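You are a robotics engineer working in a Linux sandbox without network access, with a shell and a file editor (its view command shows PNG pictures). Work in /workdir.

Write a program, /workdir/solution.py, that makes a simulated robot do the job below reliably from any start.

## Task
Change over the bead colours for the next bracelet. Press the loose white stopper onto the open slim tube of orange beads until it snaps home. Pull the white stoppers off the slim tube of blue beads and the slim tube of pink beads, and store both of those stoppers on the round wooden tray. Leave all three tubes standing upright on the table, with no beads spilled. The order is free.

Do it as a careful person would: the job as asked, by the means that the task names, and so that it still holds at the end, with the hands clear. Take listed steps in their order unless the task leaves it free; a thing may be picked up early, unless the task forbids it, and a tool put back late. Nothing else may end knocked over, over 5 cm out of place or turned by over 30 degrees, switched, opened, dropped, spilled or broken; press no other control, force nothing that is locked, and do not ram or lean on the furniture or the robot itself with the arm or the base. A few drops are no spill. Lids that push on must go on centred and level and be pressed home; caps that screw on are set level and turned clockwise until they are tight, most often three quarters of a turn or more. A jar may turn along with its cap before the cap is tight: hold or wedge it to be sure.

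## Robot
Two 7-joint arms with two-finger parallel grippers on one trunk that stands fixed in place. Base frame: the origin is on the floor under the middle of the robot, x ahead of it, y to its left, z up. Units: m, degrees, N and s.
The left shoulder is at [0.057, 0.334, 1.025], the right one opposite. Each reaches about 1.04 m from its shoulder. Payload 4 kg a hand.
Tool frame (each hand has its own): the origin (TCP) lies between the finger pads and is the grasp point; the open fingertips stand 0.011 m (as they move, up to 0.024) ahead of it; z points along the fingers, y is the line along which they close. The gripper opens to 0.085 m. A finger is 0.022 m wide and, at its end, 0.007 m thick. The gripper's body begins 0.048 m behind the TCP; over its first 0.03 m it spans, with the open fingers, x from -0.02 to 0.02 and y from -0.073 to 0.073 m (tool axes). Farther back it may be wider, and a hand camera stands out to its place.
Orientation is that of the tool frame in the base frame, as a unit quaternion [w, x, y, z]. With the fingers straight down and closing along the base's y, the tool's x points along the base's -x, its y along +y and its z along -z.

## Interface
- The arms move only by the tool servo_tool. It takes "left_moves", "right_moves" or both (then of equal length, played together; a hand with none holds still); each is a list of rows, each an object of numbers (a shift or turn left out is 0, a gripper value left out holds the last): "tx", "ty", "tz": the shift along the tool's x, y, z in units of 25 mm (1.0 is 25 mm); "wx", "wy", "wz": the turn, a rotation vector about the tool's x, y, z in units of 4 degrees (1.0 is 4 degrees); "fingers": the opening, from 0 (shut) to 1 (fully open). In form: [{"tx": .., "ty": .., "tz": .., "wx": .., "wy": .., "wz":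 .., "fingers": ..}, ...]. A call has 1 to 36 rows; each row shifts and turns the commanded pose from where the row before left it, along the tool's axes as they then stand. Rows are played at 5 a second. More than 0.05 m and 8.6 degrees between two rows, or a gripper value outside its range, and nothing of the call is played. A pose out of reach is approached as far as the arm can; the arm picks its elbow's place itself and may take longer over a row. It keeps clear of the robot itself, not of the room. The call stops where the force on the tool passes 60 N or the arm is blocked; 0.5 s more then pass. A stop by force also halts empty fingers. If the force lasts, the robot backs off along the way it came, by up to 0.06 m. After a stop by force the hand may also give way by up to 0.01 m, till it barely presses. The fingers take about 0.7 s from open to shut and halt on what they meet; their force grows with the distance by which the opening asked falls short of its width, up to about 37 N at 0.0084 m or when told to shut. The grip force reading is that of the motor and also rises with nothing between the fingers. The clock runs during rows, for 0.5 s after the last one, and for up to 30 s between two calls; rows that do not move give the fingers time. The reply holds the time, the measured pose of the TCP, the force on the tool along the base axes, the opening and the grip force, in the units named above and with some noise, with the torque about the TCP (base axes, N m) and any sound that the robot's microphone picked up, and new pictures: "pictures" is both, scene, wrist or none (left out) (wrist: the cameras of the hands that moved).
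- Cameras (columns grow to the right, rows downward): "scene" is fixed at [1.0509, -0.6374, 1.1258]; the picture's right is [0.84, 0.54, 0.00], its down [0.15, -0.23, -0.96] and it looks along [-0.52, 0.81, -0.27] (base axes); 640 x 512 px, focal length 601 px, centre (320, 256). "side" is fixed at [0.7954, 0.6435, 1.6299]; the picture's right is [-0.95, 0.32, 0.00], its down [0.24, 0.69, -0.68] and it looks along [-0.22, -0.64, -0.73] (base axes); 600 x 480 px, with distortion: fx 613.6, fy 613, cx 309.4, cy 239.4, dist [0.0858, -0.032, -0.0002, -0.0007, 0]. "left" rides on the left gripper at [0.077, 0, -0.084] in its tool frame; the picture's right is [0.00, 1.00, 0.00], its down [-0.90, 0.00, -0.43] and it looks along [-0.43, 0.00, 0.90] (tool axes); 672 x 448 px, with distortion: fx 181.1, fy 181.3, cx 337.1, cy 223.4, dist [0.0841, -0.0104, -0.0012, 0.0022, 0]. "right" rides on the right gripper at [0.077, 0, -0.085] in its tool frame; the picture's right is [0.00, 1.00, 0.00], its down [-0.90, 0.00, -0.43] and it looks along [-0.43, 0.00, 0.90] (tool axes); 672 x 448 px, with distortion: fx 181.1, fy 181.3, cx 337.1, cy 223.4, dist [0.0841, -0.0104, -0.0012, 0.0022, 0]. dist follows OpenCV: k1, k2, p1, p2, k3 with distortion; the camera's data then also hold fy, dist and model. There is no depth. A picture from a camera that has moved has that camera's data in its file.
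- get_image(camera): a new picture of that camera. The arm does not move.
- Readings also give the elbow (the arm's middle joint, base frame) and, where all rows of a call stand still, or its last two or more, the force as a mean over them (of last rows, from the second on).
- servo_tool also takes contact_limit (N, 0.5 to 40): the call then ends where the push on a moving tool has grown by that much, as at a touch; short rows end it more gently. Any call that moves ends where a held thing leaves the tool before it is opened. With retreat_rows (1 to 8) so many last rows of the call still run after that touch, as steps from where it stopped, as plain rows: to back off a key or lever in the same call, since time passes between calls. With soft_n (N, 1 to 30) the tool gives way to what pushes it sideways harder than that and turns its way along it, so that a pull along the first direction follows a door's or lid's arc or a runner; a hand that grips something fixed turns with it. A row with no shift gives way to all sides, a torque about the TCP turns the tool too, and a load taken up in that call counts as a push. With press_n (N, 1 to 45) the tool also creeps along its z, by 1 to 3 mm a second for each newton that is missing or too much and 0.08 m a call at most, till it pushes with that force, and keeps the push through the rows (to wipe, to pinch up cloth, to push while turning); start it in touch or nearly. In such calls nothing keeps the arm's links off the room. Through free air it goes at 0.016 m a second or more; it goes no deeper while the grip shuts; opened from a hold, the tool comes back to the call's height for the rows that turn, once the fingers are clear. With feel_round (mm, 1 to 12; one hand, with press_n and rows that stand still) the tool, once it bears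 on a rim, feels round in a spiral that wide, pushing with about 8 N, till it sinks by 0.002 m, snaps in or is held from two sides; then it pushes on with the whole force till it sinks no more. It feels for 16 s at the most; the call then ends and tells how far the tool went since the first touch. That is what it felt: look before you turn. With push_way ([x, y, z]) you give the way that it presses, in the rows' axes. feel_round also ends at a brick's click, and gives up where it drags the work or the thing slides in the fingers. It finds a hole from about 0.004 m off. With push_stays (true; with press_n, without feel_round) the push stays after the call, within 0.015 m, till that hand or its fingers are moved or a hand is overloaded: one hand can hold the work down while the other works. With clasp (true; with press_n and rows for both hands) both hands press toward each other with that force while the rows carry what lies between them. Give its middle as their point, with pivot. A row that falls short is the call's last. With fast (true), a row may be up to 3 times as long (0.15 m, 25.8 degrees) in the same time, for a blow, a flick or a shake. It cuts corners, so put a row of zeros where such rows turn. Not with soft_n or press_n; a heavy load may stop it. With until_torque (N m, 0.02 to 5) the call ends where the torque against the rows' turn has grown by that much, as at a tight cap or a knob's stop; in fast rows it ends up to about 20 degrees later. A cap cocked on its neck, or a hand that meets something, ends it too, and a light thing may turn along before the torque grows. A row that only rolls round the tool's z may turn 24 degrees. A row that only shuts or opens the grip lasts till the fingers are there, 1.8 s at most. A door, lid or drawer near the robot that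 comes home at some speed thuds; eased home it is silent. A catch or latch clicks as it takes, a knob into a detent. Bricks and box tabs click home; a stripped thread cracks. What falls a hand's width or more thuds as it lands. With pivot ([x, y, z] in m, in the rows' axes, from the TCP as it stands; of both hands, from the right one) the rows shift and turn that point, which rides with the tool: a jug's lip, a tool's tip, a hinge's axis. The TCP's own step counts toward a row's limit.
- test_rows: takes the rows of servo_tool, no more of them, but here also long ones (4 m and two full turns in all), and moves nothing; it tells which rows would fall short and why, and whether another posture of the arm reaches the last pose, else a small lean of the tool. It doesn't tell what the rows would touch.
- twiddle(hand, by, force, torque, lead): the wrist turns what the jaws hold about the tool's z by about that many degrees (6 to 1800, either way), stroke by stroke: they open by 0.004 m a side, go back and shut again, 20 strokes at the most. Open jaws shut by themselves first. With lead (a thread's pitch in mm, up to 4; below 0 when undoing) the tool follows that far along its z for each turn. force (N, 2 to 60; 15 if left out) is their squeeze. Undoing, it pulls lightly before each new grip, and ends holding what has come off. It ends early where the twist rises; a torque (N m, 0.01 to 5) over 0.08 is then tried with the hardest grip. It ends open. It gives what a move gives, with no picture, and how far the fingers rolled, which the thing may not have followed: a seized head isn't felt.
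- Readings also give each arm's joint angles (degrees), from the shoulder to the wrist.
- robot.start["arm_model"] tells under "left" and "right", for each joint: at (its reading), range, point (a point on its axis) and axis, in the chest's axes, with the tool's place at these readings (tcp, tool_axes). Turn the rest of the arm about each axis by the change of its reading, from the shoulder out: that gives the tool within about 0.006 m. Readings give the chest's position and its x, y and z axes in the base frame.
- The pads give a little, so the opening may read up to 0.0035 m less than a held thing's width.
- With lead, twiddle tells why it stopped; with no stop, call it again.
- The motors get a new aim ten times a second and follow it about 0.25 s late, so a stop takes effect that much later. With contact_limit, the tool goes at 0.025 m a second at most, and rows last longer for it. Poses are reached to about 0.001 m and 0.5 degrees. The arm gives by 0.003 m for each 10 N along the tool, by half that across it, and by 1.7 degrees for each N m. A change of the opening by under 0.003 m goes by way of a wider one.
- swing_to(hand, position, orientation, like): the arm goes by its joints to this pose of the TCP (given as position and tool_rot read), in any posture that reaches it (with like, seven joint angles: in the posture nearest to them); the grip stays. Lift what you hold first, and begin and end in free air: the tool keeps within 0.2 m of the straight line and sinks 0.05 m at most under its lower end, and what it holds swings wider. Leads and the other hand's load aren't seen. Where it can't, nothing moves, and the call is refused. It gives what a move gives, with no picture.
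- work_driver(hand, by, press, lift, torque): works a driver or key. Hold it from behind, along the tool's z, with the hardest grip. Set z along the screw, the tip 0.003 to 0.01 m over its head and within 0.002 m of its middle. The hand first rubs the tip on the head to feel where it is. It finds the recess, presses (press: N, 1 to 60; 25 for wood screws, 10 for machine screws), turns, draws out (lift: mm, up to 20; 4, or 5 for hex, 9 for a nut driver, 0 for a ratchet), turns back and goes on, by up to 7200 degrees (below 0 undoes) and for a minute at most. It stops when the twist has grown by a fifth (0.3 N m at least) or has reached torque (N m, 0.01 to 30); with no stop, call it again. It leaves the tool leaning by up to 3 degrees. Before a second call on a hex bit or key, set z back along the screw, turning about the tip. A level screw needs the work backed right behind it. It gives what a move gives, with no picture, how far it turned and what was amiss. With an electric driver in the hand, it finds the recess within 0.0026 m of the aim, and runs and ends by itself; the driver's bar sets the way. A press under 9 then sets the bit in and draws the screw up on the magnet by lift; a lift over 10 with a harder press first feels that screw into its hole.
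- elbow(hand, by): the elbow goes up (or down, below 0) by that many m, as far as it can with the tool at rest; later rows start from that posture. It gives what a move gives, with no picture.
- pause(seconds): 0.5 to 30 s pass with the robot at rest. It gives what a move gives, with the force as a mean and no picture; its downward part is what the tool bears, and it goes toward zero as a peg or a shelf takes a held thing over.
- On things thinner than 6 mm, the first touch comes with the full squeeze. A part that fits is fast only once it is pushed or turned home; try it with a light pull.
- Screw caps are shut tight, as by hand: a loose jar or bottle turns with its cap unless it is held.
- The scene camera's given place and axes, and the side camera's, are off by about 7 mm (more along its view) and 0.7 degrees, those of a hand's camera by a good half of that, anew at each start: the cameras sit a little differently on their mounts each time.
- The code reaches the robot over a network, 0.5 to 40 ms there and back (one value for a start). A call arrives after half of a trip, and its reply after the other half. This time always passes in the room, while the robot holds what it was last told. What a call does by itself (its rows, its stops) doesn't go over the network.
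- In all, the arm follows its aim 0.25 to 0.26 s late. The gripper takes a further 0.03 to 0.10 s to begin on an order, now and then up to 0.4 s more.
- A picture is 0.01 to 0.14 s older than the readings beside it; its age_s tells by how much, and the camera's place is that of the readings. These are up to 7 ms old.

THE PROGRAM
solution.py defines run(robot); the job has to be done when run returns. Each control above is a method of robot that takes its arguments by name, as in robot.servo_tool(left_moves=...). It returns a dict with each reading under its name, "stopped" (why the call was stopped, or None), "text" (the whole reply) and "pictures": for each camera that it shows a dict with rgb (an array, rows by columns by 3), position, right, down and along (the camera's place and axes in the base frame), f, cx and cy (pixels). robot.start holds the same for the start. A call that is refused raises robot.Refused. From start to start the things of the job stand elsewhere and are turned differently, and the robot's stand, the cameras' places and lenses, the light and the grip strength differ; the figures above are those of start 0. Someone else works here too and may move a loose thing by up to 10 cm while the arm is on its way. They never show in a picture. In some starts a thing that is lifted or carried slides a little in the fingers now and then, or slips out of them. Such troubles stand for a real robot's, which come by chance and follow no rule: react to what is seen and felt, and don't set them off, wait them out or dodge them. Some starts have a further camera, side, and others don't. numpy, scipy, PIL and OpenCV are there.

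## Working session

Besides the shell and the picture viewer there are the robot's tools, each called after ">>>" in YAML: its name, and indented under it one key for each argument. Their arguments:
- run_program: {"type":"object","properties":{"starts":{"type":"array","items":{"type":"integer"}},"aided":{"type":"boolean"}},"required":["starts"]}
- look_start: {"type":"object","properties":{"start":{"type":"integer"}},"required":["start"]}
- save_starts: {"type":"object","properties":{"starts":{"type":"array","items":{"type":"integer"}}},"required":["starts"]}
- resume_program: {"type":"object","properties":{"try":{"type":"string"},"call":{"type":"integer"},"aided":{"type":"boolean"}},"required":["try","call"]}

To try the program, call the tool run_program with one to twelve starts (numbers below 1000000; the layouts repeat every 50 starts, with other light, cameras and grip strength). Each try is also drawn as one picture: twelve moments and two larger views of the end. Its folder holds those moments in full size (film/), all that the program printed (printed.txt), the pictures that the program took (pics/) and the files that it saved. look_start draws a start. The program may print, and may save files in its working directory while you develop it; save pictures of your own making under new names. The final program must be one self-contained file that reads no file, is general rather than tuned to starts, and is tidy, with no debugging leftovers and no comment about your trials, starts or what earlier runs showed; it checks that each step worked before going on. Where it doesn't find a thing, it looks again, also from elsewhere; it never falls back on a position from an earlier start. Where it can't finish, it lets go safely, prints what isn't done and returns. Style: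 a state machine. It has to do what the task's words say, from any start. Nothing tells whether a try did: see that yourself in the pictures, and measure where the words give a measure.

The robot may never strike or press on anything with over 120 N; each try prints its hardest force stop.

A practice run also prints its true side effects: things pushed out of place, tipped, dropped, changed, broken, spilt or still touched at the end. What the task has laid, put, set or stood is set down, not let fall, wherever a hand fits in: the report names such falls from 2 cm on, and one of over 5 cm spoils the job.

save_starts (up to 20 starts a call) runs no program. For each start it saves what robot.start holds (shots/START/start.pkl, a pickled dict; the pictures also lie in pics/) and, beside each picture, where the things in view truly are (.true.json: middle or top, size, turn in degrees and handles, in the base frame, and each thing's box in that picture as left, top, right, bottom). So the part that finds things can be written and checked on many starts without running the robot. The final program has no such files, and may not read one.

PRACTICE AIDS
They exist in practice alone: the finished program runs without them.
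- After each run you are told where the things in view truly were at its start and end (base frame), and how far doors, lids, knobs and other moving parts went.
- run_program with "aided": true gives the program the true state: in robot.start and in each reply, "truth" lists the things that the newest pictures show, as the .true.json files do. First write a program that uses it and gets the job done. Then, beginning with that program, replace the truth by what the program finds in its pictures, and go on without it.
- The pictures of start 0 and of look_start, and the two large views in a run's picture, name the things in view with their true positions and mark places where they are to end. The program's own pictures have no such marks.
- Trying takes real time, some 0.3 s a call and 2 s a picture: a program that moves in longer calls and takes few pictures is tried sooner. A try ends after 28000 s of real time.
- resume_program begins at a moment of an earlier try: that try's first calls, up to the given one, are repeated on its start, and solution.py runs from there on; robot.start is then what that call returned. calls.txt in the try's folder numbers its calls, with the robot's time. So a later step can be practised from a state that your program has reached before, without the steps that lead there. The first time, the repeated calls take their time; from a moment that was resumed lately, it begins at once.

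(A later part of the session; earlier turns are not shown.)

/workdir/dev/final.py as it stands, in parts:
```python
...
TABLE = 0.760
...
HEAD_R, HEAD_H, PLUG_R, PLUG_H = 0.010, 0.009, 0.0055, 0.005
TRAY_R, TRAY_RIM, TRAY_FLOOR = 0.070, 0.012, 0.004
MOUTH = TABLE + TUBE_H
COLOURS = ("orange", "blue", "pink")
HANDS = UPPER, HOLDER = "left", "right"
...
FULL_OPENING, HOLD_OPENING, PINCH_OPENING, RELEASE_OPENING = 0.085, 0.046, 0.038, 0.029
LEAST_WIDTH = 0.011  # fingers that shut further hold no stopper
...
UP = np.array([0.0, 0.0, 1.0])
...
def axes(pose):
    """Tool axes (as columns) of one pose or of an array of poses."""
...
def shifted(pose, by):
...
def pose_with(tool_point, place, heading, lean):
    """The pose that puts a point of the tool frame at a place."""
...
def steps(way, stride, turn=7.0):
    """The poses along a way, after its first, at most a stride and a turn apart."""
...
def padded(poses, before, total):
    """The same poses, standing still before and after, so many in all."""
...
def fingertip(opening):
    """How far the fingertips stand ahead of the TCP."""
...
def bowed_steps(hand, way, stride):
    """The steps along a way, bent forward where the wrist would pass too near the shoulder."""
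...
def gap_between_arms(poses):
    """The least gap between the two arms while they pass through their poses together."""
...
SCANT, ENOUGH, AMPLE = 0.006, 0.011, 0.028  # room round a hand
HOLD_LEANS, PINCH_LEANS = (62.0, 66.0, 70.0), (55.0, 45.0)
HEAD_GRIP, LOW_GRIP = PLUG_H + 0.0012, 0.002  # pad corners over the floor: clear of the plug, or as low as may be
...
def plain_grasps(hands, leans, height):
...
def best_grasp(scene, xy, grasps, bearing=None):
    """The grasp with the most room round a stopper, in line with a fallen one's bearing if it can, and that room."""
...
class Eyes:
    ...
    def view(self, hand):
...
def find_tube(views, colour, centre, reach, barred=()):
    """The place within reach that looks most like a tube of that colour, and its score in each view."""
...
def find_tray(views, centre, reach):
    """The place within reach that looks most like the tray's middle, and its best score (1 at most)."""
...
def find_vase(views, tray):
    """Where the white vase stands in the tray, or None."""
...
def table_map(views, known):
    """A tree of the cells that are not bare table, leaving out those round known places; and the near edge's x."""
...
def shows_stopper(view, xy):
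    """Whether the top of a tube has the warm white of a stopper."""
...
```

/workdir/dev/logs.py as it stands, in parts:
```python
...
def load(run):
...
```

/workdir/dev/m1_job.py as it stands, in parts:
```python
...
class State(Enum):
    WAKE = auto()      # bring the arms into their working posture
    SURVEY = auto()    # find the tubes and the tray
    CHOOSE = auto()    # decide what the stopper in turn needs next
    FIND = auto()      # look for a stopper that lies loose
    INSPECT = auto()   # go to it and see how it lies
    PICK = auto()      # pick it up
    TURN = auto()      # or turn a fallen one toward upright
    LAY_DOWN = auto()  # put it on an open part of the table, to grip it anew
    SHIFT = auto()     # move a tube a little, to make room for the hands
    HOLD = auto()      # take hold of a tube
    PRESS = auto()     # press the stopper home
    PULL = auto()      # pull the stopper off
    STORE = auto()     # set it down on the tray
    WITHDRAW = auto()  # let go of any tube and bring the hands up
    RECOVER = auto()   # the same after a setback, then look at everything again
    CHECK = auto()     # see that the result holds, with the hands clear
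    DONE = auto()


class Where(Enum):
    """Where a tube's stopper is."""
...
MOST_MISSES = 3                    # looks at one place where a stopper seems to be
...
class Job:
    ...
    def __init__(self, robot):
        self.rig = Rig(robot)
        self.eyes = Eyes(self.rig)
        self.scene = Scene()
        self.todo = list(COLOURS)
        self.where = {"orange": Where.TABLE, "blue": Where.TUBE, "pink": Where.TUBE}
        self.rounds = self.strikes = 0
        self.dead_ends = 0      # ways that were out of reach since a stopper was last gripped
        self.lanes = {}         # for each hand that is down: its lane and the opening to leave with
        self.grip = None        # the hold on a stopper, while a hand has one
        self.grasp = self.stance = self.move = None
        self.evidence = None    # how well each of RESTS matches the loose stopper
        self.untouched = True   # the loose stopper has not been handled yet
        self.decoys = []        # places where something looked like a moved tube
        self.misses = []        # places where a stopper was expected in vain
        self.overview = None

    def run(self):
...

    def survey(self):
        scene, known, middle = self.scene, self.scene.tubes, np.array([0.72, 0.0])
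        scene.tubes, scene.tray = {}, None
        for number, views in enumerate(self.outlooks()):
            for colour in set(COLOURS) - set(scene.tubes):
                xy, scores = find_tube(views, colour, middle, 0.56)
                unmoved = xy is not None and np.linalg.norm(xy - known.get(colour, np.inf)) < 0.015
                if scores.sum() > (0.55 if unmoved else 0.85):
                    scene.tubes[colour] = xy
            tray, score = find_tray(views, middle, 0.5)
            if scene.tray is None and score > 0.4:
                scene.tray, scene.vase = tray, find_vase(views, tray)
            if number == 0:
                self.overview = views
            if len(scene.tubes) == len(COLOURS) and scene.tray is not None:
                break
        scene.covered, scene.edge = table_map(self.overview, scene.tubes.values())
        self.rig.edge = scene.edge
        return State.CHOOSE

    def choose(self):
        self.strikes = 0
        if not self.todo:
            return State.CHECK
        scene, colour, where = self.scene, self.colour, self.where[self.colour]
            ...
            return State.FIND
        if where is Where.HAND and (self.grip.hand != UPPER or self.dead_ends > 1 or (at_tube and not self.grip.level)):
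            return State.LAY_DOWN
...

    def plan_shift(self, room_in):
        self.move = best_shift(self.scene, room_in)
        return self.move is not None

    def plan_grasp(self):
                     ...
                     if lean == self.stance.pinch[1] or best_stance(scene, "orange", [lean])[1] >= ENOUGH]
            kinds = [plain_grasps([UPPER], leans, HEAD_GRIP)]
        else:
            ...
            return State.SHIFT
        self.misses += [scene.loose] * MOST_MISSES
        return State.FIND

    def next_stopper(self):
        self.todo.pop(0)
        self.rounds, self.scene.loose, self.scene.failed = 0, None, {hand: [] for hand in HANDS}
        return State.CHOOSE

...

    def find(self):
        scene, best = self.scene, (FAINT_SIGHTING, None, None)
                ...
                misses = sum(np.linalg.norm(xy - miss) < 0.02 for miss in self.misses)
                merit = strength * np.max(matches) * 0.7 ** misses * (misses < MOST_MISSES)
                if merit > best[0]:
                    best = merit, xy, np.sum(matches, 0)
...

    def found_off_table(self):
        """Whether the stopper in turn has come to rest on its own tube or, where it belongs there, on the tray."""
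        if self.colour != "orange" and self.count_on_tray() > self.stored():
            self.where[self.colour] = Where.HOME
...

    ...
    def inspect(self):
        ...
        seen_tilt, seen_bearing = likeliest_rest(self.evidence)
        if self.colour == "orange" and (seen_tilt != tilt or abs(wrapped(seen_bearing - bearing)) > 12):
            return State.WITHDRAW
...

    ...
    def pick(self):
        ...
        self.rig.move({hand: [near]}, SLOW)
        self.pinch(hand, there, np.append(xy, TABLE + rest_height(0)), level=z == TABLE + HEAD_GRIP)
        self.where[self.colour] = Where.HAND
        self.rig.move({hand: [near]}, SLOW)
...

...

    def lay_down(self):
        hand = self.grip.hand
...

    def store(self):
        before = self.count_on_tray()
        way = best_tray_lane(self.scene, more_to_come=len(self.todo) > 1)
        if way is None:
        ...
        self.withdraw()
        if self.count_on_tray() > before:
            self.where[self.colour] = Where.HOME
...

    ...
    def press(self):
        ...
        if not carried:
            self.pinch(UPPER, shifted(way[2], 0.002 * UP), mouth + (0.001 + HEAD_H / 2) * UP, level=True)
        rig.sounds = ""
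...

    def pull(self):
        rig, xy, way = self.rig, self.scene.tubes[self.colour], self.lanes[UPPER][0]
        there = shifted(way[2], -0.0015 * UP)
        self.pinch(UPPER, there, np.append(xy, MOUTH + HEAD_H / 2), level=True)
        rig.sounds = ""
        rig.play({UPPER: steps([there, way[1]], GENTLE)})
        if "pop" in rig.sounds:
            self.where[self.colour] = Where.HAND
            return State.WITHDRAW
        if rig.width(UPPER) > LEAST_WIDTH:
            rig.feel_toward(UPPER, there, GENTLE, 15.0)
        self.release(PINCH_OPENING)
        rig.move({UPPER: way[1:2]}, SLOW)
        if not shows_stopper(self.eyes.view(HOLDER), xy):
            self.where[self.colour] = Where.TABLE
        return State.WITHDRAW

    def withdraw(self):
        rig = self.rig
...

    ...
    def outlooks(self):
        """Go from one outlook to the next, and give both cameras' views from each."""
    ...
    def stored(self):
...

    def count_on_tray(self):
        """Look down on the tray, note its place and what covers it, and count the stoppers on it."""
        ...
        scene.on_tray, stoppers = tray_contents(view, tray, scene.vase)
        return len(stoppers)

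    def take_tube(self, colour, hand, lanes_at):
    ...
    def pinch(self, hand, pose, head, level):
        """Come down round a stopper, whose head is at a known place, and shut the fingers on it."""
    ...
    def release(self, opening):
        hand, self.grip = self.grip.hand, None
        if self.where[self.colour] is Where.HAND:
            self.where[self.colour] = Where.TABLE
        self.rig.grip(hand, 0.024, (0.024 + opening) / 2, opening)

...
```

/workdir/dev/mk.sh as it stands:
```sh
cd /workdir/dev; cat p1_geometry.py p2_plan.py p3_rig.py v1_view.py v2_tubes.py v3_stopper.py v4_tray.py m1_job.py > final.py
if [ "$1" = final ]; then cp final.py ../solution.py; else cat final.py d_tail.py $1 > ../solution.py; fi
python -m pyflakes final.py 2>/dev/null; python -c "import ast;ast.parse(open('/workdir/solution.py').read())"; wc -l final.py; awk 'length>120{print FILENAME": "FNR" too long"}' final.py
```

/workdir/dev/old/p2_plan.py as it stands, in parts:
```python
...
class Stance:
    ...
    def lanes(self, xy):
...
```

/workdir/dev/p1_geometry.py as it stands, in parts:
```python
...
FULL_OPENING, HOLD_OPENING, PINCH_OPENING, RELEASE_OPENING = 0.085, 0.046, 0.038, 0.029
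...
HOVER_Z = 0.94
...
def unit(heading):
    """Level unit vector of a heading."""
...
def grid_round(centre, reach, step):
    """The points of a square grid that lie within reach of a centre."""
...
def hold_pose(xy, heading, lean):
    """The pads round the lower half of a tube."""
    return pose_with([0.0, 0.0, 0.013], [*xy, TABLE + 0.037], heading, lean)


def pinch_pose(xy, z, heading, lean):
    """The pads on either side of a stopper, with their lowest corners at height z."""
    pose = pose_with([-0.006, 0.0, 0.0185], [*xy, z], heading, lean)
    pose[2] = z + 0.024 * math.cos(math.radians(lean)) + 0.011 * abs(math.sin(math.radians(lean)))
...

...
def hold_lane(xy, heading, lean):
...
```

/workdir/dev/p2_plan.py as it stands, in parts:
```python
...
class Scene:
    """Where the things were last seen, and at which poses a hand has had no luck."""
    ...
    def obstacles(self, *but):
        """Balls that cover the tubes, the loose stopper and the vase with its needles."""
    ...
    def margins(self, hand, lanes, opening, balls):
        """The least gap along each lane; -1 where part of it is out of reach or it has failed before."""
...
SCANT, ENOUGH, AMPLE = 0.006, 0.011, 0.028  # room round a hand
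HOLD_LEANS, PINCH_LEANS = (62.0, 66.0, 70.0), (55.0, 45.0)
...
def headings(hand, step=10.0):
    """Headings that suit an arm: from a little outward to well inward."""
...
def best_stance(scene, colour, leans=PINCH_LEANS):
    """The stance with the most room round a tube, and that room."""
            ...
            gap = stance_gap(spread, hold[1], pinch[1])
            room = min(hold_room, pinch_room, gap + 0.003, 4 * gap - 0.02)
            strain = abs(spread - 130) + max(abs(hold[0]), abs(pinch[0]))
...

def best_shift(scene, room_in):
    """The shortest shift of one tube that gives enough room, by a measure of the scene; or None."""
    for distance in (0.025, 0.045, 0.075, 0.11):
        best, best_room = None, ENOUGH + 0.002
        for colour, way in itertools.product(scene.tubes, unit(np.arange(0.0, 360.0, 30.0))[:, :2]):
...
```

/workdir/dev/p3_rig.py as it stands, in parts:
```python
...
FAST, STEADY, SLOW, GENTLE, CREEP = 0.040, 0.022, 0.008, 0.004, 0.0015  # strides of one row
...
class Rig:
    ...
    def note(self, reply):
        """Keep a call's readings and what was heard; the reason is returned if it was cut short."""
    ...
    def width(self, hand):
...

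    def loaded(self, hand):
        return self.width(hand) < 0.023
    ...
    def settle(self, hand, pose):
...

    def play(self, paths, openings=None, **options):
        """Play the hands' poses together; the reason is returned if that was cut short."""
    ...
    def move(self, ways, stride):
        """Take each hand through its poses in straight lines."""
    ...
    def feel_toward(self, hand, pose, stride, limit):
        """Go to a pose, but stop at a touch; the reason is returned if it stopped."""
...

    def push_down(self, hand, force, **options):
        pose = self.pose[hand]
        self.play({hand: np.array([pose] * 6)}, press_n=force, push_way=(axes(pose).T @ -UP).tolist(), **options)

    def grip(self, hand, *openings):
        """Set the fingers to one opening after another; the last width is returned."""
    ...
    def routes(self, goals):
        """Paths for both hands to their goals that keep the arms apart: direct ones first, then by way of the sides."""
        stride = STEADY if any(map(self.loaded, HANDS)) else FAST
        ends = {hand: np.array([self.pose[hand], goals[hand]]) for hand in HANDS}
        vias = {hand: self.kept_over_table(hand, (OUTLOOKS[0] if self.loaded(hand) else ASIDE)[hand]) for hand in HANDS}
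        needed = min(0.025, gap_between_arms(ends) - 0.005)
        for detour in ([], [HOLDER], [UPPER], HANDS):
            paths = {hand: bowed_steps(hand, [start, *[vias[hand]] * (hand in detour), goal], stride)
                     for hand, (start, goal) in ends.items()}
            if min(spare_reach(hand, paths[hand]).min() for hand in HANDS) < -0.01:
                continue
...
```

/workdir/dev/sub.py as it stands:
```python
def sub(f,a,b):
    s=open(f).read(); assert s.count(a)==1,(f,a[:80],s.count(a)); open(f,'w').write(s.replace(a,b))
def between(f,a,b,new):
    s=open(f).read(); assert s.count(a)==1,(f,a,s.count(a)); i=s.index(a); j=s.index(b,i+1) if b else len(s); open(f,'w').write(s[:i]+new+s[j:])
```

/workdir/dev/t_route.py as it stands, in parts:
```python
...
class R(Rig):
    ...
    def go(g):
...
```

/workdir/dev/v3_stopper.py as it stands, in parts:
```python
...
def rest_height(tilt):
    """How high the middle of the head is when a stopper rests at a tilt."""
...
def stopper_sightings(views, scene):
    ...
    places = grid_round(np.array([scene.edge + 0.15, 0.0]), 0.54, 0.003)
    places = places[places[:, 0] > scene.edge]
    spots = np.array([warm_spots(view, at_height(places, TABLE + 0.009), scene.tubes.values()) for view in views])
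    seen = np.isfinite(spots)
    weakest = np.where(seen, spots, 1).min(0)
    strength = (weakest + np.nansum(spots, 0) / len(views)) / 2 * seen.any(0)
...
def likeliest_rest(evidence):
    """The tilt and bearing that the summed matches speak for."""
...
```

```bash
cd /workdir/dev; export OMP_NUM_THREADS=1; python t_tmp.py; cat > t_tmp.py <<'E'
from sub import *
between('p3_rig.py','    def straighten','    def play(','''    def straighten(self, hand):
        """Take out a roll that a knock has left in a hand, if it is too large to go along with the next step."""
        row = self.rows(hand, [self.pose[hand]])[0]
        turn = math.hypot(*row.values())
        if turn > 0.35:
            count = math.ceil(turn / 2)
            rows = [{key: value / count for key, value in row.items()}] * count
            self.note(self.robot.servo_tool(**{f"{hand}_moves": rows}))
            self.settle(hand, self.pose[hand])

''')
sub('p3_rig.py','''        stride = STEADY if any(map(self.loaded, HANDS)) else FAST
        ends = {hand: np.array([self.pose[hand], goals[hand]]) for hand in HANDS}
''','''        strides = {hand: STEADY if self.loaded(hand) else FAST for hand in HANDS}
''')
sub('p3_rig.py','''gap_between_arms(ends) - 0.005)''','''gap_between_arms({hand: self.pose[hand][None] for hand in HANDS}) - 0.005)''')
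sub('p3_rig.py','''            paths = {hand: bowed_steps(hand, [start, *[vias[hand]] * (hand in detour), goal], stride)
                     for hand, (start, goal) in ends.items()}
''','''            paths = {hand: bowed_steps(hand, [self.pose[hand], *[vias[hand]] * (hand in detour), goal], strides[hand])
                     for hand, goal in goals.items()}
''')
sub('p3_rig.py','''    def loaded(self, hand):''','''    def force(self, hand):
        return np.linalg.norm(self.reading[f"{hand}_force"])

    def loaded(self, hand):''')
sub('p3_rig.py','''    def push_down(self, hand, force, **options):
        pose = self.pose[hand]
        self.play({hand: np.array([pose] * 6)}, press_n=force, push_way=(axes(pose).T @ -UP).tolist(), **options)
''','''    def push_down(self, hand, force, along=(0.0, 0.0), **options):
        """Press straight down, standing still or moving a level way."""
        pose = self.pose[hand]
        poses = steps([pose, shifted(pose, [*along, 0.0])], GENTLE)
        self.play({hand: padded(poses, 0, max(len(poses), 6))},
                  press_n=force, push_way=(axes(pose).T @ -UP).tolist(), **options)
''')
# ---- sightings
sub('v3_stopper.py','''    places = places[places[:, 0] > scene.edge]
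''','''    places = places[places[:, 0] > scene.edge]
    if scene.tray is not None:
        places = places[np.linalg.norm(places - scene.tray, axis=1) > TRAY_R + 0.003]
''')
# ---- job
f='m1_job.py'
sub(f,'''    LAY_DOWN = auto()  #''','''    DRAG = auto()      # or draw it out from beside something
    LAY_DOWN = auto()  #''')
sub(f,'''    FIND = auto()      #''','''    SCOUT = auto()     # see where the tray has room
    FIND = auto()      #''')
sub(f,'''        self.decoys = []  ''','''        self.last_place = None  # where the stopper in turn last left a hand
        self.decoys = []  ''')
between(f,'    def survey(self):','    def choose(self):','''    def survey(self):
        scene, middle = self.scene, np.array([0.72, 0.0])
        tubes, tray, vase, overview = {}, None, None, None
        for views in self.outlooks():
            overview = overview or views
            for colour in set(COLOURS) - set(tubes):
                xy, scores = find_tube(views, colour, middle, 0.56)
                unmoved = xy is not None and np.linalg.norm(xy - scene.tubes.get(colour, np.inf)) < 0.015
                if scores.sum() > (0.55 if unmoved else 0.85):
                    tubes[colour] = xy
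            xy, score = find_tray(views, middle, 0.5)
            if tray is None and score > 0.4:
                tray, vase = xy, find_vase(views, xy)
            if len(tubes) == len(COLOURS) and tray is not None:
                break
        scene.tubes, scene.tray, scene.vase, scene.on_tray = tubes, tray, vase, None
        scene.covered, scene.edge = table_map(overview, tubes.values())
        self.rig.edge = scene.edge
        return State.CHOOSE

''')
sub(f,'''        self.overview = None
''','')
sub(f,'''        if where is Where.HAND and (self.grip.hand''','''        if colour != "orange" and scene.on_tray is None:
            return State.SCOUT
        if where is Where.HAND and (self.grip.hand''')
sub(f,'''            kinds = [plain_grasps([UPPER], leans, HEAD_GRIP)]''','''            kinds = [plain_grasps([UPPER], leans, LOW_GRIP)]''')
sub(f,'''        self.misses += [scene.loose] * MOST_MISSES
        return State.FIND
''','''        self.grasp, room = best_grasp(scene, scene.loose, plain_grasps(HANDS, (45.0, 30.0), HIGH_TOUCH))
        if room >= SCANT:
            return State.INSPECT
        self.misses += [scene.loose] * MOST_MISSES
        return State.FIND
''')
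sub(f,'''        self.rounds, self.scene.loose, self.scene.failed = 0, None, {hand: [] for hand in HANDS}
''','''        self.rounds, self.last_place = 0, None
        self.scene.loose, self.scene.failed = None, {hand: [] for hand in HANDS}
''')
sub(f,'''    def find(self):''','''    def scout(self):
        self.look_at_tray()
        return State.CHOOSE

    def find(self):''')
sub(f,'''                merit = strength * np.max(matches) * 0.7 ** misses * (misses < MOST_MISSES)
''','''                likely = self.last_place is not None and np.linalg.norm(xy - self.last_place) < 0.15
                merit = strength * np.max(matches) * 1.5 ** (likely - misses) * (misses < MOST_MISSES)
''')
sub(f,'''self.count_on_tray() > self.stored()''','''self.look_at_tray() > self.stored()''')
sub(f,'''        if self.colour == "orange" and (seen_tilt''','''        if self.grasp.z > TABLE + LOW_GRIP:
            return State.DRAG
        if self.colour == "orange" and (seen_tilt''')
sub(f,'''        self.pinch(hand, there, np.append(xy, TABLE + rest_height(0)), level=z == TABLE + HEAD_GRIP)
''','''        level = likeliest_rest(self.evidence)[0] == 0 and lean in PINCH_LEANS
        self.pinch(hand, there, np.append(xy, TABLE + rest_height(0)), level)
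''')
sub(f,'''    def lay_down(self):''','''    def drag(self):
        rig, (hand, heading, lean, _, _) = self.rig, self.grasp
        xy, self.scene.loose, self.untouched = self.scene.loose, None, False
        touch = pose_with([-0.011, 0.0, fingertip(0.0)], [*xy, TABLE + 0.006], heading, lean)
        rig.grip(hand, 0.0)
        rig.move({hand: [shifted(touch, 0.024 * UP)]}, SLOW)
        if rig.feel_toward(hand, touch, CREEP, 3.0):
            rig.push_down(hand, 3, along=best_drag(self.scene, xy))
        rig.move({hand: [shifted(rig.pose[hand], 0.025 * UP)]}, SLOW)
        self.last_place = xy
        return State.WITHDRAW

    def lay_down(self):''')
sub(f,'''        before = self.count_on_tray()
''','''        before = self.scene.tray_count
''')
sub(f,'''        if self.count_on_tray() > before:''','''        if self.look_at_tray() > before:''')
sub(f,'''    def count_on_tray(self):''','''    def look_at_tray(self):''')
sub(f,'''        return len(stoppers)
''','''        scene.tray_count = len(stoppers)
        return scene.tray_count
''')
sub(f,'''shifted(way[2], 0.002 * UP), mouth''','''shifted(way[2], (DEEP_GRIP + 0.002) * UP), mouth''')
between(f,'    def pull(self):','    def withdraw(self):','''    def pull(self):
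        rig, xy, way = self.rig, self.scene.tubes[self.colour], self.lanes[UPPER][0]
        self.pinch(UPPER, way[2], np.append(xy, MOUTH + HEAD_H / 2), level=True)
        rig.sounds = ""
        stopped = rig.play({UPPER: steps([way[2], way[1]], GENTLE)})
        held = rig.width(UPPER) > LEAST_WIDTH
        if "pop" in rig.sounds or (held and not stopped and rig.force(UPPER) < 4.0):
            self.where[self.colour] = Where.HAND
            return State.WITHDRAW
        if held:
            rig.feel_toward(UPPER, way[2], GENTLE, 15.0)
        self.release(PINCH_OPENING)
        rig.move({UPPER: way[1:2]}, SLOW)
        if not shows_stopper(self.eyes.view(HOLDER), xy):
            self.where[self.colour] = Where.TABLE
        return State.WITHDRAW

''')
sub(f,'''        hand, self.grip = self.grip.hand, None
''','''        hand, self.grip = self.grip.hand, None
        self.last_place = self.rig.pose[hand][:2]
''')
E
python t_tmp.py; bash mk.sh; cat t_route.py; cat t_count.py; cat audit.py
```

```text
1587 final.py
import json,time
exec(open('/workdir/dev/final.py').read())
np.set_printoptions(precision=3,suppress=True)
L=json.load(open('/workdir/dev/layouts.json'))
print([round(float(spare_reach('left',p['left'])),3) for p in OUTLOOKS+[ASIDE]])
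class R(Rig):
    def __init__(s): s.pose=dict(OUTLOOKS[0]); s.edge=0
    def width(s,h): return .02 if h=="left" else .04
for k,l in L.items():
    sc=Scene(); sc.tray=np.array(l['tray'][:2]); sc.vase=sc.tray+[-.035,-.028]; sc.tubes={c:np.array(l['tubes'][c[0]]) for c in COLOURS}; sc.loose=sc.tray-[.214,.151]
    sc.edge=sc.tray[0]-.36; sc.covered=cKDTree(np.vstack([grid_round(sc.tray,.07,.005),[[sc.edge,y] for y in np.arange(-.7,.7,.005)],[[sc.tray[0]+.06,y] for y in np.arange(-.7,.7,.005)]]))
    r=R(); out=[]; t=time.time()
    def go(g):
        g={h:g.get(h,ASIDE[h]) for h in HANDS}; p=next(r.routes(g),None)
        if p is None: out.append('NONE%s'%[round(float(spare_reach(h,g[h])),3) for h in g]); r.pose.update(g); return
        out.append(len(p['left'])); r.pose={h:p[h][-1] for h in HANDS}
    g,room=best_grasp(sc,sc.loose,plain_grasps([UPPER],PINCH_LEANS,HEAD_GRIP))
    if room<.008:
        g,room=best_grasp(sc,sc.loose,plain_grasps(HANDS,(55.,30.,10.,-10.),LOW_GRIP)); out.append('anyhow %s %d %d %d'%(g.hand,g.heading,g.pick,room*1000)); w=best_resting_lane(sc,g.hand,g.pick); out.append(w[2])
    go({g.hand:grasp_lanes(g,sc.loose)[0][0]})
    for c in COLOURS:
        st,rm=best_stance(sc,c)
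        if rm<ENOUGH:
            m=best_shift(sc,lambda then:best_stance(then,c)[1]); out.append('%s %d SHIFT %s'%(c,rm*1000,m and (m.colour,m.hand,int(m.hold[0]),m.goal-sc.tubes[m.colour])))
            if m is None: continue
            sc.tubes[m.colour]=m.goal; st,rm=best_stance(sc,c)
        sc.loose=None
        ln=stance_lanes(st,sc.tubes[c]); go({h:ln[h][0] for h in HANDS})
        if c!='orange': go({'left':np.array([*(sc.tray-0.135*unit(-50.0)[:2]),HOVER_Z,-50.,42.])})
    go(OUTLOOKS[0])
    if any(not isinstance(o,int) for o in out): print(k,out,'%.1f'%(time.time()-t))
import sys
from env import *
exec(open('/workdir/dev/final.py').read())
np.set_printoptions(precision=2,suppress=True,linewidth=200)
import os
for d in sorted(sum([glob.glob('/workdir/runs/%s*/log.pkl'%a) for a in sys.argv[1:]],[])):
    run=d.split('/')[-2]; L=pickle.load(open(d,'rb')); off=None; out=[]; reading={}
    tray=np.array(LAY[str(int(run.split('start')[1])%50)]['tray'][:2])
    for tag,name,kw,rep in L:
        if name!='test_rows': reading={**reading,**{k:v for k,v in rep.items() if k.startswith(('left_','right_'))}}
        if name=='get_image' and kw['camera']=='left':
            pic=rep['pictures']['left']; t,R=toolpose(reading,'left')
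            if off is None: off=camera_offset(pic,t,R,reading['left_width'])
            if abs(np.linalg.norm(t[:2]-tray)-.135)<.015 and abs(R[2,2]+np.cos(np.radians(42)))<.01:
                v=View(pic,off); c,s=find_tray([v],tray,.13); vase=find_vase([v],c); cells,st=tray_contents(v,c,vase)
                out.append('%s:%d%s'%(tag[0],len(st),[ (round(float(whiteness(v,x[None],.012,.006)[0]),2)) for x in st] if 0 else ''))
    print(run,' '.join(out)) if ' '.join(out)!='b:0 b:1 p:1 p:2' else None
"""sheet: for each run the last look at the tray and at the orange tube"""
import sys,re
from env import *
exec(open('/workdir/dev/final.py').read())
ims=[];labels=[]
for d in sorted(glob.glob('/workdir/runs/%s*/log.pkl'%sys.argv[1]),key=lambda d:int(d.split('/')[-2].split('start')[-1])):
    run=d.split('/')[-2]; P=pics(run+'/../'+run) if 0 else None
    L=pickle.load(open(d,'rb')); notes=open(d.replace('log.pkl','notes.txt')).read()
    s=[l for l in notes.split('\n') if ' survey -> ' in l][-1]
    num=lambda k:np.array(re.findall(r'-?\d+\.\d*',s.split(k)[1].split(']')[0]),float)
    tray=num('tray ')
    G=[(tag,kw['camera'],rep['pictures'][kw['camera']]) for tag,name,kw,rep in L if name=='get_image']
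    T=[g for g in G if g[1]=='left' and np.linalg.norm(g[2]['position'][:2]-tray)<.19 and g[2]['position'][2]>1.0 and not g[0].startswith('end')]
    v=View(T[-1][2]); im,_=crop(v,[*tray,TABLE],56,2,T[-1][2]['rgb'])
    o=[rep for tag,name,kw,rep in L if name=='get_image'][-1]; v=View(G[-1][2])
    held=[l for l in notes.split('\n') if 'hold -> PRESS' in l][-1]; xy=np.array(re.findall(r'-?\d+\.\d*',held.split('[')[1].split(']')[0]),float)
    im2,_=crop(v,[*xy,TABLE+.05],37,3,G[-1][2]['rgb'])
    ims.append(np.hstack([im[:222],im2[:,55:165]])); labels.append(run)
sheet(ims,'/workdir/dev/m1.png',4,labels)
```

```bash
cd /workdir/dev; export OMP_NUM_THREADS=1; python - <<'E'
from sub import *
sub('p1_geometry.py','pose = pose_with([-0.004, 0.0, 0.015], [*xy, z], heading, lean)','pose = pose_with([-0.006, 0.0, 0.0185], [*xy, z], heading, lean)')
sub('t_route.py','HEAD_GRIP','LOW_GRIP')
sub('t_route.py','''go({'left':np.array([*(sc.tray-0.135*unit(-50.0)[:2]),HOVER_Z,-50.,42.])})''','''(go({'left':np.array([*(sc.tray+[.01,.04]),HOVER_Z,-70.,58.])}),go({'left':np.array([*(sc.tray-0.135*unit(-50.0)[:2]),HOVER_Z,-50.,42.])}))
        else: go({'left':np.array([*(sc.tray-0.135*unit(-50.0)[:2]),HOVER_Z,-50.,42.])})''')
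E
bash mk.sh; python t_route.py; grep -n "call\|^6[0-9]" ../runs/016_start536/calls.txt | head -5; sed -n 72,84p ../runs/016_start536/calls.txt | cut -c1-150
```

```text
1587 final.py
[0.041, 0.104, 0.223, 0.227, 0.119]
0 [18, 14, 14, 18, 'NONE[-0.024, 0.119]', 6, 16, 'NONE[-0.024, 0.119]', 6, 16] 0.2
3 [20, "orange 7 SHIFT ('orange', 'left', -10, array([-0.075,  0.   ]))", 12, 14, 12, 'NONE[-0.024, 0.119]', 6, 20, 'NONE[-0.024, 0.119]', 6, 16] 1.3
4 [18, 12, 12, 14, 'NONE[-0.024, 0.119]', 6, 20, 'NONE[-0.024, 0.119]', 6, 16] 0.1
6 ['anyhow right -20 -10 16', array([  0.581,   0.044,   0.788, -40.   , -10.   ]), 14, 24, 14, 16, 16, 6, 14, 14, 6, 14] 0.3
8 [20, 8, 18, 16, 'NONE[-0.024, 0.119]', 6, 20, 'NONE[-0.024, 0.119]', 6, 16] 0.1
10 [18, "orange 10 SHIFT ('orange', 'left', -30, array([-0.039,  0.022]))", 10, 16, 10, 10, 6, 16, 16, 6, 14] 1.0
12 [18, 10, 16, 14, 14, 6, "pink -1000 SHIFT ('blue', 'left', -40, array([0.  , 0.11]))", 16, 16, 6, 12] 2.5
13 [18, 10, 18, "blue 10 SHIFT ('blue', 'left', -40, array([-0.095,  0.055]))", 18, 'NONE[-0.024, 0.119]', 6, 14, 'NONE[-0.024, 0.119]', 6, 16] 1.9
14 [20, 10, 16, 18, 'NONE[-0.024, 0.119]', 6, 14, 'NONE[-0.024, 0.119]', 6, 16] 0.1
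16 [18, 12, 12, 16, 'NONE[-0.024, 0.119]', 6, 22, 'NONE[-0.024, 0.119]', 6, 16] 0.1
22 [20, 10, 18, 12, 'NONE[-0.024, 0.119]', 6, 18, 'NONE[-0.024, 0.119]', 6, 16] 0.1
23 [16, "orange 10 SHIFT ('orange', 'left', -40, array([-0.022,  0.039]))", 12, 18, 16, 16, 6, 12, 12, 6, 14] 1.1
25 [20, 12, 12, 12, 'NONE[-0.024, 0.119]', 6, "pink 10 SHIFT ('orange', 'right', 90, array([0.025, 0.   ]))", 12, 'NONE[-0.024, 0.119]', 6, 16] 0.8
26 [20, "orange -1000 SHIFT ('orange', 'left', 0, array([-0.065, -0.038]))", 10, 12, 12, 'NONE[-0.024, 0.119]', 6, 18, 'NONE[-0.024, 0.119]', 6, 16] 1.2
28 [20, 10, 16, 14, 'NONE[-0.024, 0.119]', 6, 18, 'NONE[-0.024, 0.119]', 6, 16] 0.1
30 [17, 16, 12, "blue 10 SHIFT ('blue', 'left', 10, array([ 0.   , -0.045]))", 14, 10, 6, 16, 16, 6, 12] 1.6
31 [18, 12, 20, 'blue -1000 SHIFT None', 14, 'NONE[-0.024, 0.119]', 6, 16] 1.4
33 [20, 10, 22, 14, 'NONE[-0.024, 0.119]', 6, 12, 'NONE[-0.024, 0.119]', 6, 16] 0.1
36 [18, "orange 10 SHIFT ('orange', 'left', -40, array([-0.012,  0.022]))", 10, 16, 16, 16, 6, 12, 12, 6, 14] 0.6
39 [20, 12, 14, "blue -1000 SHIFT ('pink', 'left', -40, array([-0.025,  0.   ]))", 14, 'NONE[-0.024, 0.119]', 6, "pink -1000 SHIFT ('pink', 'left', -40, array([ 0.039, -0.023]))", 12, 'NONE[-0.024, 0.119]', 6, 16] 2.0
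60:60 95.7 s get_image
61:61 97.3 s servo_tool
62:62 98.9 s servo_tool
63:63 99.8 s servo_tool
64:64 100.8 s servo_tool
72 107.5 s get_image
73 110.3 s test_rows
74 112.6 s servo_tool
75 112.7 s get_image
76 112.8 s test_rows
77 114.3 s servo_tool
78 114.4 s get_image
79 114.5 s test_rows
80 116.4 s servo_tool
81 116.4 s get_image
82 116.5 s get_image
83 119.0 s test_rows
84 121.3 s servo_tool
```

```bash
cd /workdir/dev; export OMP_NUM_THREADS=1; python - <<'E'
from sub import *
sub('p2_plan.py','gap + 0.003, 4 * gap - 0.02)','gap + 0.004, 4 * gap - 0.018)')
sub('t_route.py','''[*(sc.tray+[.01,.04]),HOVER_Z,-70.,58.]''','''[*(sc.tray+[.0,.04]),HOVER_Z,-50.,58.]''')
E
bash mk.sh; python t_route.py; ls -d ../runs/*start*31 ../runs/*start*81; cat ../runs/*start*31/printed.txt; grep -h "choose\|survey" ../runs/*start*31/notes.txt | cut -c1-250
```

```text
1587 final.py
[0.041, 0.104, 0.223, 0.227, 0.119]
3 [20, "orange 7 SHIFT ('orange', 'left', -10, array([-0.075,  0.   ]))", 12, 14, 12, 14, 6, 20, 20, 6, 16] 1.5
6 ['anyhow right -20 -10 16', array([  0.581,   0.044,   0.788, -40.   , -10.   ]), 14, 24, 14, 16, 16, 6, 14, 14, 6, 14] 0.3
12 [18, 10, 16, 14, 14, 6, "pink -1000 SHIFT ('blue', 'left', -40, array([0.  , 0.11]))", 16, 16, 6, 12] 2.6
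26 [20, "orange -1000 SHIFT ('orange', 'left', 0, array([-0.065, -0.038]))", 10, 12, 12, 14, 6, 18, 20, 6, 16] 1.3
31 [18, 12, 20, 'blue -1000 SHIFT None', 14, 14, 6, 16] 1.7
39 [20, 12, 14, "blue -1000 SHIFT ('pink', 'left', -40, array([-0.025,  0.   ]))", 14, 14, 6, "pink -1000 SHIFT ('pink', 'left', -40, array([ 0.039, -0.023]))", 12, 12, 6, 16] 2.4
../runs/010_start31
The job is done.
184.8 wake survey find inspect pick hold press shift survey hold pull store hold pull store check
7 14.3 survey -> CHOOSE {'p': ([0.7618, 0.0505]), 'b': ([ 0.9075, -0.0665]), 'o': ([ 0.8056, -0.2557])} tray [0.881  0.0865] vase [0.858  0.0561] edge 0.520 (cpu 1.1)
11 16.4 choose -> INSPECT Grasp(hand='left', heading=(-50.0), pick=55.0, put=55.0, z=0.7662) (cpu 0.1)
22 31.7 choose -> HOLD Stance(hold=((70.0), 70.0), pinch=((-60.0), (55.0))) (cpu 0.0)
39 62.4 choose -> SHIFT Shift(colour='blue', hand='left', hold=((-0.0), 62.0), goal=([ 0.8425, -0.104 ])) (cpu 1.3)
59 88.8 survey -> CHOOSE {'p': ([0.7614, 0.0505]), 'b': ([ 0.8467, -0.1013]), 'o': ([ 0.8035, -0.2539])} tray [0.8825 0.0865] vase [0.857  0.0558] edge 0.520 (cpu 0.9)
59 88.8 choose -> HOLD Stance(hold=((40.0), 70.0), pinch=((-60.0), 55.0)) (cpu 0.0)
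93 135.9 choose -> HOLD Stance(hold=((60.0), 70.0), pinch=((-70.0), 45.0)) (cpu 0.0)ls: cannot access '../runs/*start*81': No such file or directory
```

```bash
cd /workdir/dev; export OMP_NUM_THREADS=1; cat > t_tmp.py <<'E'
import json,time,sys
src=''.join(open(sys.argv[1]+f).read() for f in ('p1_geometry.py','p2_plan.py'))
exec(src)
np.set_printoptions(precision=3,suppress=True,linewidth=200)
l=json.load(open('/workdir/dev/layouts.json'))['31']
for dx,dy in ((0,0),(.003,.003),(-.003,.003),(.003,-.003),(-.003,-.003)):
    sc=Scene(); sc.tray=np.array(l['tray'][:2]); sc.vase=sc.tray+[-.03,-.028]; sc.tubes={c:np.array(l['tubes'][c[0]])+[dx,dy] for c in COLOURS}
    sc.edge=sc.tray[0]-.36; sc.covered=cKDTree(np.vstack([grid_round(sc.tray,.07,.005),[[sc.edge,y] for y in np.arange(-.7,.7,.005)],[[sc.tray[0]+.06,y] for y in np.arange(-.7,.7,.005)]]))
    print(best_shift(sc,lambda then:best_stance(then,'blue')[1]))
    for hand in HANDS:
        holds=list(itertools.product(headings(hand),HOLD_LEANS[::2])); r=sc.margins(hand,[hold_lane(sc.tubes['blue'],*h) for h in holds],HOLD_OPENING,sc.obstacles('blue'))
        print('  ',hand,[(int(h[0]),int(h[1]),round(x*1e3)) for h,x in zip(holds,r) if x>-.5])
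E
python t_tmp.py old/v016/; python t_tmp.py ./
```

```text
Shift(colour='blue', hand='left', hold=(np.float64(-0.0), 62.0), goal=array([ 0.839, -0.108]))
   left [(10, 70, 18), (0, 62, 34), (0, 70, 38), (-10, 62, 20), (-10, 70, 17), (-20, 62, 3), (-20, 70, 8), (-30, 62, -14), (-30, 70, -14), (-40, 62, -21), (-40, 70, -28), (-50, 62, -27), (-50, 70, -25), (-60, 62, -40), (-60, 70, -41)]
   right [(-30, 70, -14), (-20, 62, 3), (-20, 70, 8), (-10, 62, 20), (-10, 70, 17), (0, 62, 34), (0, 70, 38), (10, 62, 46), (10, 70, 52), (20, 62, 60), (20, 70, 64), (30, 62, 53), (30, 70, 44), (40, 62, 44), (40, 70, 31), (50, 62, 22), (50, 70, 0), (60, 62, 12), (60, 70, -18)]
Shift(colour='blue', hand='left', hold=(np.float64(-0.0), 62.0), goal=array([ 0.797, -0.067]))
   left [(10, 70, 18), (0, 62, 31), (0, 70, 34), (-10, 62, 17), (-10, 70, 17), (-20, 62, -1), (-20, 70, 4), (-30, 62, -19), (-30, 70, -14), (-40, 62, -22), (-40, 70, -28), (-50, 62, -31), (-50, 70, -25), (-60, 70, -43)]
   right [(-20, 62, -1), (-20, 70, 4), (-10, 62, 17), (-10, 70, 17), (0, 62, 31), (0, 70, 34), (10, 62, 43), (10, 70, 49), (20, 62, 57), (20, 70, 61), (30, 62, 53), (30, 70, 44), (40, 62, 44), (40, 70, 31), (50, 62, 22), (50, 70, 0), (60, 62, 12), (60, 70, -18)]
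Shift(colour='blue', hand='left', hold=(np.float64(-0.0), 62.0), goal=array([ 0.836, -0.105]))
   left [(10, 62, 16), (10, 70, 23), (0, 62, 32), (0, 70, 36), (-10, 62, 19), (-10, 70, 17), (-20, 62, 1), (-20, 70, 7), (-30, 62, -14), (-30, 70, -14), (-40, 62, -23), (-40, 70, -28), (-50, 62, -26), (-50, 70, -26), (-60, 62, -43), (-60, 70, -39)]
   right [(-30, 70, -14), (-20, 62, 1), (-20, 70, 7), (-10, 62, 19), (-10, 70, 17), (0, 62, 32), (0, 70, 36), (10, 62, 45), (10, 70, 50), (20, 62, 58), (20, 70, 62), (30, 62, 53), (30, 70, 44), (40, 62, 44), (40, 70, 31), (50, 62, 22), (50, 70, 0), (60, 62, 12), (60, 70, -18)]
Shift(colour='blue', hand='left', hold=(np.float64(-0.0), 62.0), goal=array([ 0.842, -0.111]))
   left [(10, 70, 14), (0, 62, 36), (0, 70, 40), (-10, 62, 22), (-10, 70, 17), (-20, 62, 4), (-20, 70, 8), (-30, 62, -14), (-30, 70, -14), (-40, 62, -23), (-40, 70, -28), (-50, 62, -27), (-50, 70, -23), (-60, 70, -42)]
   right [(-30, 70, -14), (-20, 62, 4), (-20, 70, 8), (-10, 62, 22), (-10, 70, 17), (0, 62, 36), (0, 70, 40), (10, 62, 48), (10, 70, 54), (20, 62, 62), (20, 70, 64), (30, 62, 53), (30, 70, 44), (40, 62, 44), (40, 70, 31), (50, 62, 22), (50, 70, 0), (60, 62, 12), (60, 70, -18)]
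Shift(colour='blue', hand='left', hold=(np.float64(-0.0), 62.0), goal=array([ 0.836, -0.111]))
   left [(10, 70, 19), (0, 62, 37), (0, 70, 40), (-10, 62, 24), (-10, 70, 17), (-20, 62, 7), (-20, 70, 12), (-30, 62, -12), (-30, 70, -14), (-40, 62, -21), (-40, 70, -28), (-50, 62, -23), (-50, 70, -24), (-60, 62, -43), (-60, 70, -37)]
   right [(-30, 62, -12), (-30, 70, -14), (-20, 62, 7), (-20, 70, 12), (-10, 62, 24), (-10, 70, 17), (0, 62, 37), (0, 70, 40), (10, 62, 50), (10, 70, 56), (20, 62, 63), (20, 70, 64), (30, 62, 53), (30, 70, 44), (40, 62, 44), (40, 70, 31), (50, 62, 22), (50, 70, 0), (60, 62, 12), (60, 70, -18)]
None
   left [(10, 70, 18), (0, 62, 34), (0, 70, 38), (-10, 62, 20), (-10, 70, 17), (-20, 62, 3), (-20, 70, 8), (-30, 62, -14), (-30, 70, -14), (-40, 62, -21), (-40, 70, -28), (-50, 62, -27), (-50, 70, -25), (-60, 62, -40), (-60, 70, -41)]
   right [(-30, 70, -14), (-20, 62, 3), (-20, 70, 8), (-10, 62, 20), (-10, 70, 17), (0, 62, 34), (0, 70, 38), (10, 62, 46), (10, 70, 52), (20, 62, 60), (20, 70, 64), (30, 62, 53), (30, 70, 44), (40, 62, 44), (40, 70, 31), (50, 62, 22), (50, 70, 0), (60, 62, 12), (60, 70, -18)]
None
   left [(10, 70, 18), (0, 62, 31), (0, 70, 34), (-10, 62, 17), (-10, 70, 17), (-20, 62, -1), (-20, 70, 4), (-30, 62, -19), (-30, 70, -14), (-40, 62, -22), (-40, 70, -28), (-50, 62, -31), (-50, 70, -25), (-60, 70, -43)]
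   right [(-20, 62, -1), (-20, 70, 4), (-10, 62, 17), (-10, 70, 17), (0, 62, 31), (0, 70, 34), (10, 62, 43), (10, 70, 49), (20, 62, 57), (20, 70, 61), (30, 62, 53), (30, 70, 44), (40, 62, 44), (40, 70, 31), (50, 62, 22), (50, 70, 0), (60, 62, 12), (60, 70, -18)]
None
   left [(10, 62, 16), (10, 70, 23), (0, 62, 32), (0, 70, 36), (-10, 62, 19), (-10, 70, 17), (-20, 62, 1), (-20, 70, 7), (-30, 62, -14), (-30, 70, -14), (-40, 62, -23), (-40, 70, -28), (-50, 62, -26), (-50, 70, -26), (-60, 62, -43), (-60, 70, -39)]
   right [(-30, 70, -14), (-20, 62, 1), (-20, 70, 7), (-10, 62, 19), (-10, 70, 17), (0, 62, 32), (0, 70, 36), (10, 62, 45), (10, 70, 50), (20, 62, 58), (20, 70, 62), (30, 62, 53), (30, 70, 44), (40, 62, 44), (40, 70, 31), (50, 62, 22), (50, 70, 0), (60, 62, 12), (60, 70, -18)]
None
   left [(10, 70, 14), (0, 62, 36), (0, 70, 40), (-10, 62, 22), (-10, 70, 17), (-20, 62, 4), (-20, 70, 8), (-30, 62, -14), (-30, 70, -14), (-40, 62, -23), (-40, 70, -28), (-50, 62, -27), (-50, 70, -23), (-60, 70, -42)]
   right [(-30, 70, -14), (-20, 62, 4), (-20, 70, 8), (-10, 62, 22), (-10, 70, 17), (0, 62, 36), (0, 70, 40), (10, 62, 48), (10, 70, 54), (20, 62, 62), (20, 70, 64), (30, 62, 53), (30, 70, 44), (40, 62, 44), (40, 70, 31), (50, 62, 22), (50, 70, 0), (60, 62, 12), (60, 70, -18)]
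None
   left [(10, 70, 19), (0, 62, 37), (0, 70, 40), (-10, 62, 24), (-10, 70, 17), (-20, 62, 7), (-20, 70, 12), (-30, 62, -12), (-30, 70, -14), (-40, 62, -21), (-40, 70, -28), (-50, 62, -23), (-50, 70, -24), (-60, 62, -43), (-60, 70, -37)]
   right [(-30, 62, -12), (-30, 70, -14), (-20, 62, 7), (-20, 70, 12), (-10, 62, 24), (-10, 70, 17), (0, 62, 37), (0, 70, 40), (10, 62, 50), (10, 70, 56), (20, 62, 63), (20, 70, 64), (30, 62, 53), (30, 70, 44), (40, 62, 44), (40, 70, 31), (50, 62, 22), (50, 70, 0), (60, 62, 12), (60, 70, -18)]
```

```bash
cd /workdir/dev; export OMP_NUM_THREADS=1; python - <<'E'
from sub import *
sub('p2_plan.py','gap + 0.004, 4 * gap - 0.018)','3 * gap - 0.010)')
sub('p1_geometry.py','TABLE + 0.037','TABLE + 0.035')
sub('p2_plan.py','def best_shift(scene, room_in):\n    """The shortest shift of one tube that gives enough room, by a measure of the scene; or None."""','def best_shift(scene, room_in, needed):\n    """The shortest shift of one tube that gives the needed room, by a measure of the scene; or None."""')
sub('p2_plan.py','best, best_room = None, ENOUGH + 0.002','best, best_room = None, needed')
sub('m1_job.py','''        self.move = best_shift(self.scene, room_in)
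        return self.move is not None
''','''        """Whether shifting a tube would give enough room or, where there is none, at least some."""
        present = room_in(self.scene)
        moves = (best_shift(self.scene, room_in, needed + 0.002) for needed in (ENOUGH, SCANT) if present < needed)
        self.move = next(filter(None, moves), None)
        return self.move is not None
''')
sub('t_route.py','best_stance(then,c)[1]);','best_stance(then,c)[1],.013);')
E
bash mk.sh; python t_route.py; cat t_hard.py; nproc
```

```text
1590 final.py
[0.041, 0.104, 0.223, 0.227, 0.119]
3 [20, "orange 7 SHIFT ('orange', 'left', -10, array([-0.013, -0.022]))", 12, 14, 12, 14, 6, 20, 20, 6, 16] 0.6
6 ['anyhow right -20 -10 16', array([  0.581,   0.044,   0.788, -40.   , -10.   ]), 14, 24, 14, 16, 16, 6, 16, 16, 6, 14] 0.3
12 [18, 6, 16, 14, 14, 6, "pink -1000 SHIFT ('pink', 'left', -40, array([0.   , 0.045]))", 18, 18, 6, 12] 1.5
26 [20, "orange -1000 SHIFT ('orange', 'left', 0, array([-0.022, -0.039]))", 12, 14, 12, 14, 6, 18, 20, 6, 16] 1.0
31 [18, 12, 20, "blue -1000 SHIFT ('blue', 'left', 0, array([-0.11,  0.  ]))", 12, 12, 6, 14, 14, 6, 16] 1.5
39 [20, 10, 14, "blue -1000 SHIFT ('pink', 'left', -40, array([-0.025,  0.   ]))", 14, 14, 6, "pink -1000 SHIFT ('orange', 'left', -20, array([ 0.   , -0.025]))", 14, 14, 6, 16] 1.6
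import json,time
exec(''.join(open('/workdir/dev/%s.py'%n).read() for n in ('p1_geometry','p2_plan','v1_view','v2_tubes')))
np.set_printoptions(precision=3,suppress=True)
L=json.load(open('/workdir/dev/layouts.json'))
for k,c in (('12','p'),('26','o'),('31','b'),('39','b'),('39','p'),('6','b'),('3','o'),('11','o')):
    l=L[k]; sc=Scene(); sc.tray=np.array(l['tray'][:2]); sc.vase=sc.tray+[-.035,-.028]; sc.tubes={c:np.array(v) for c,v in l['tubes'].items()}; loose=sc.tray-[.214,.151]
    print(k,c,'tray',sc.tray,sc.tubes,'loose',loose)
    sc.loose=loose; print('   pick',{h:round(best_pickup(h,loose,.766,sc.obstacles('loose'))[1],3) for h in HANDS}); sc.loose=None
    B=sc.obstacles(c); xy=sc.tubes[c]
    print('   stance',{h:round(best_stance(xy,h,B)[1],3) for h in HANDS})
    print('   hold',{h:[round(lane_margins(h,[hold_lane(xy,a,l) for a in headings(h)],HOLD_OPENING,B).max(),3) for l in (45.,55.,62.,70.)] for h in HANDS})
    for d in (.02,.04):
        print('   shift',d,[int(1000*best_stance(xy+d*unit(np.float64(a))[:2],'left',B)[1]) for a in range(0,360,45)])
1
```

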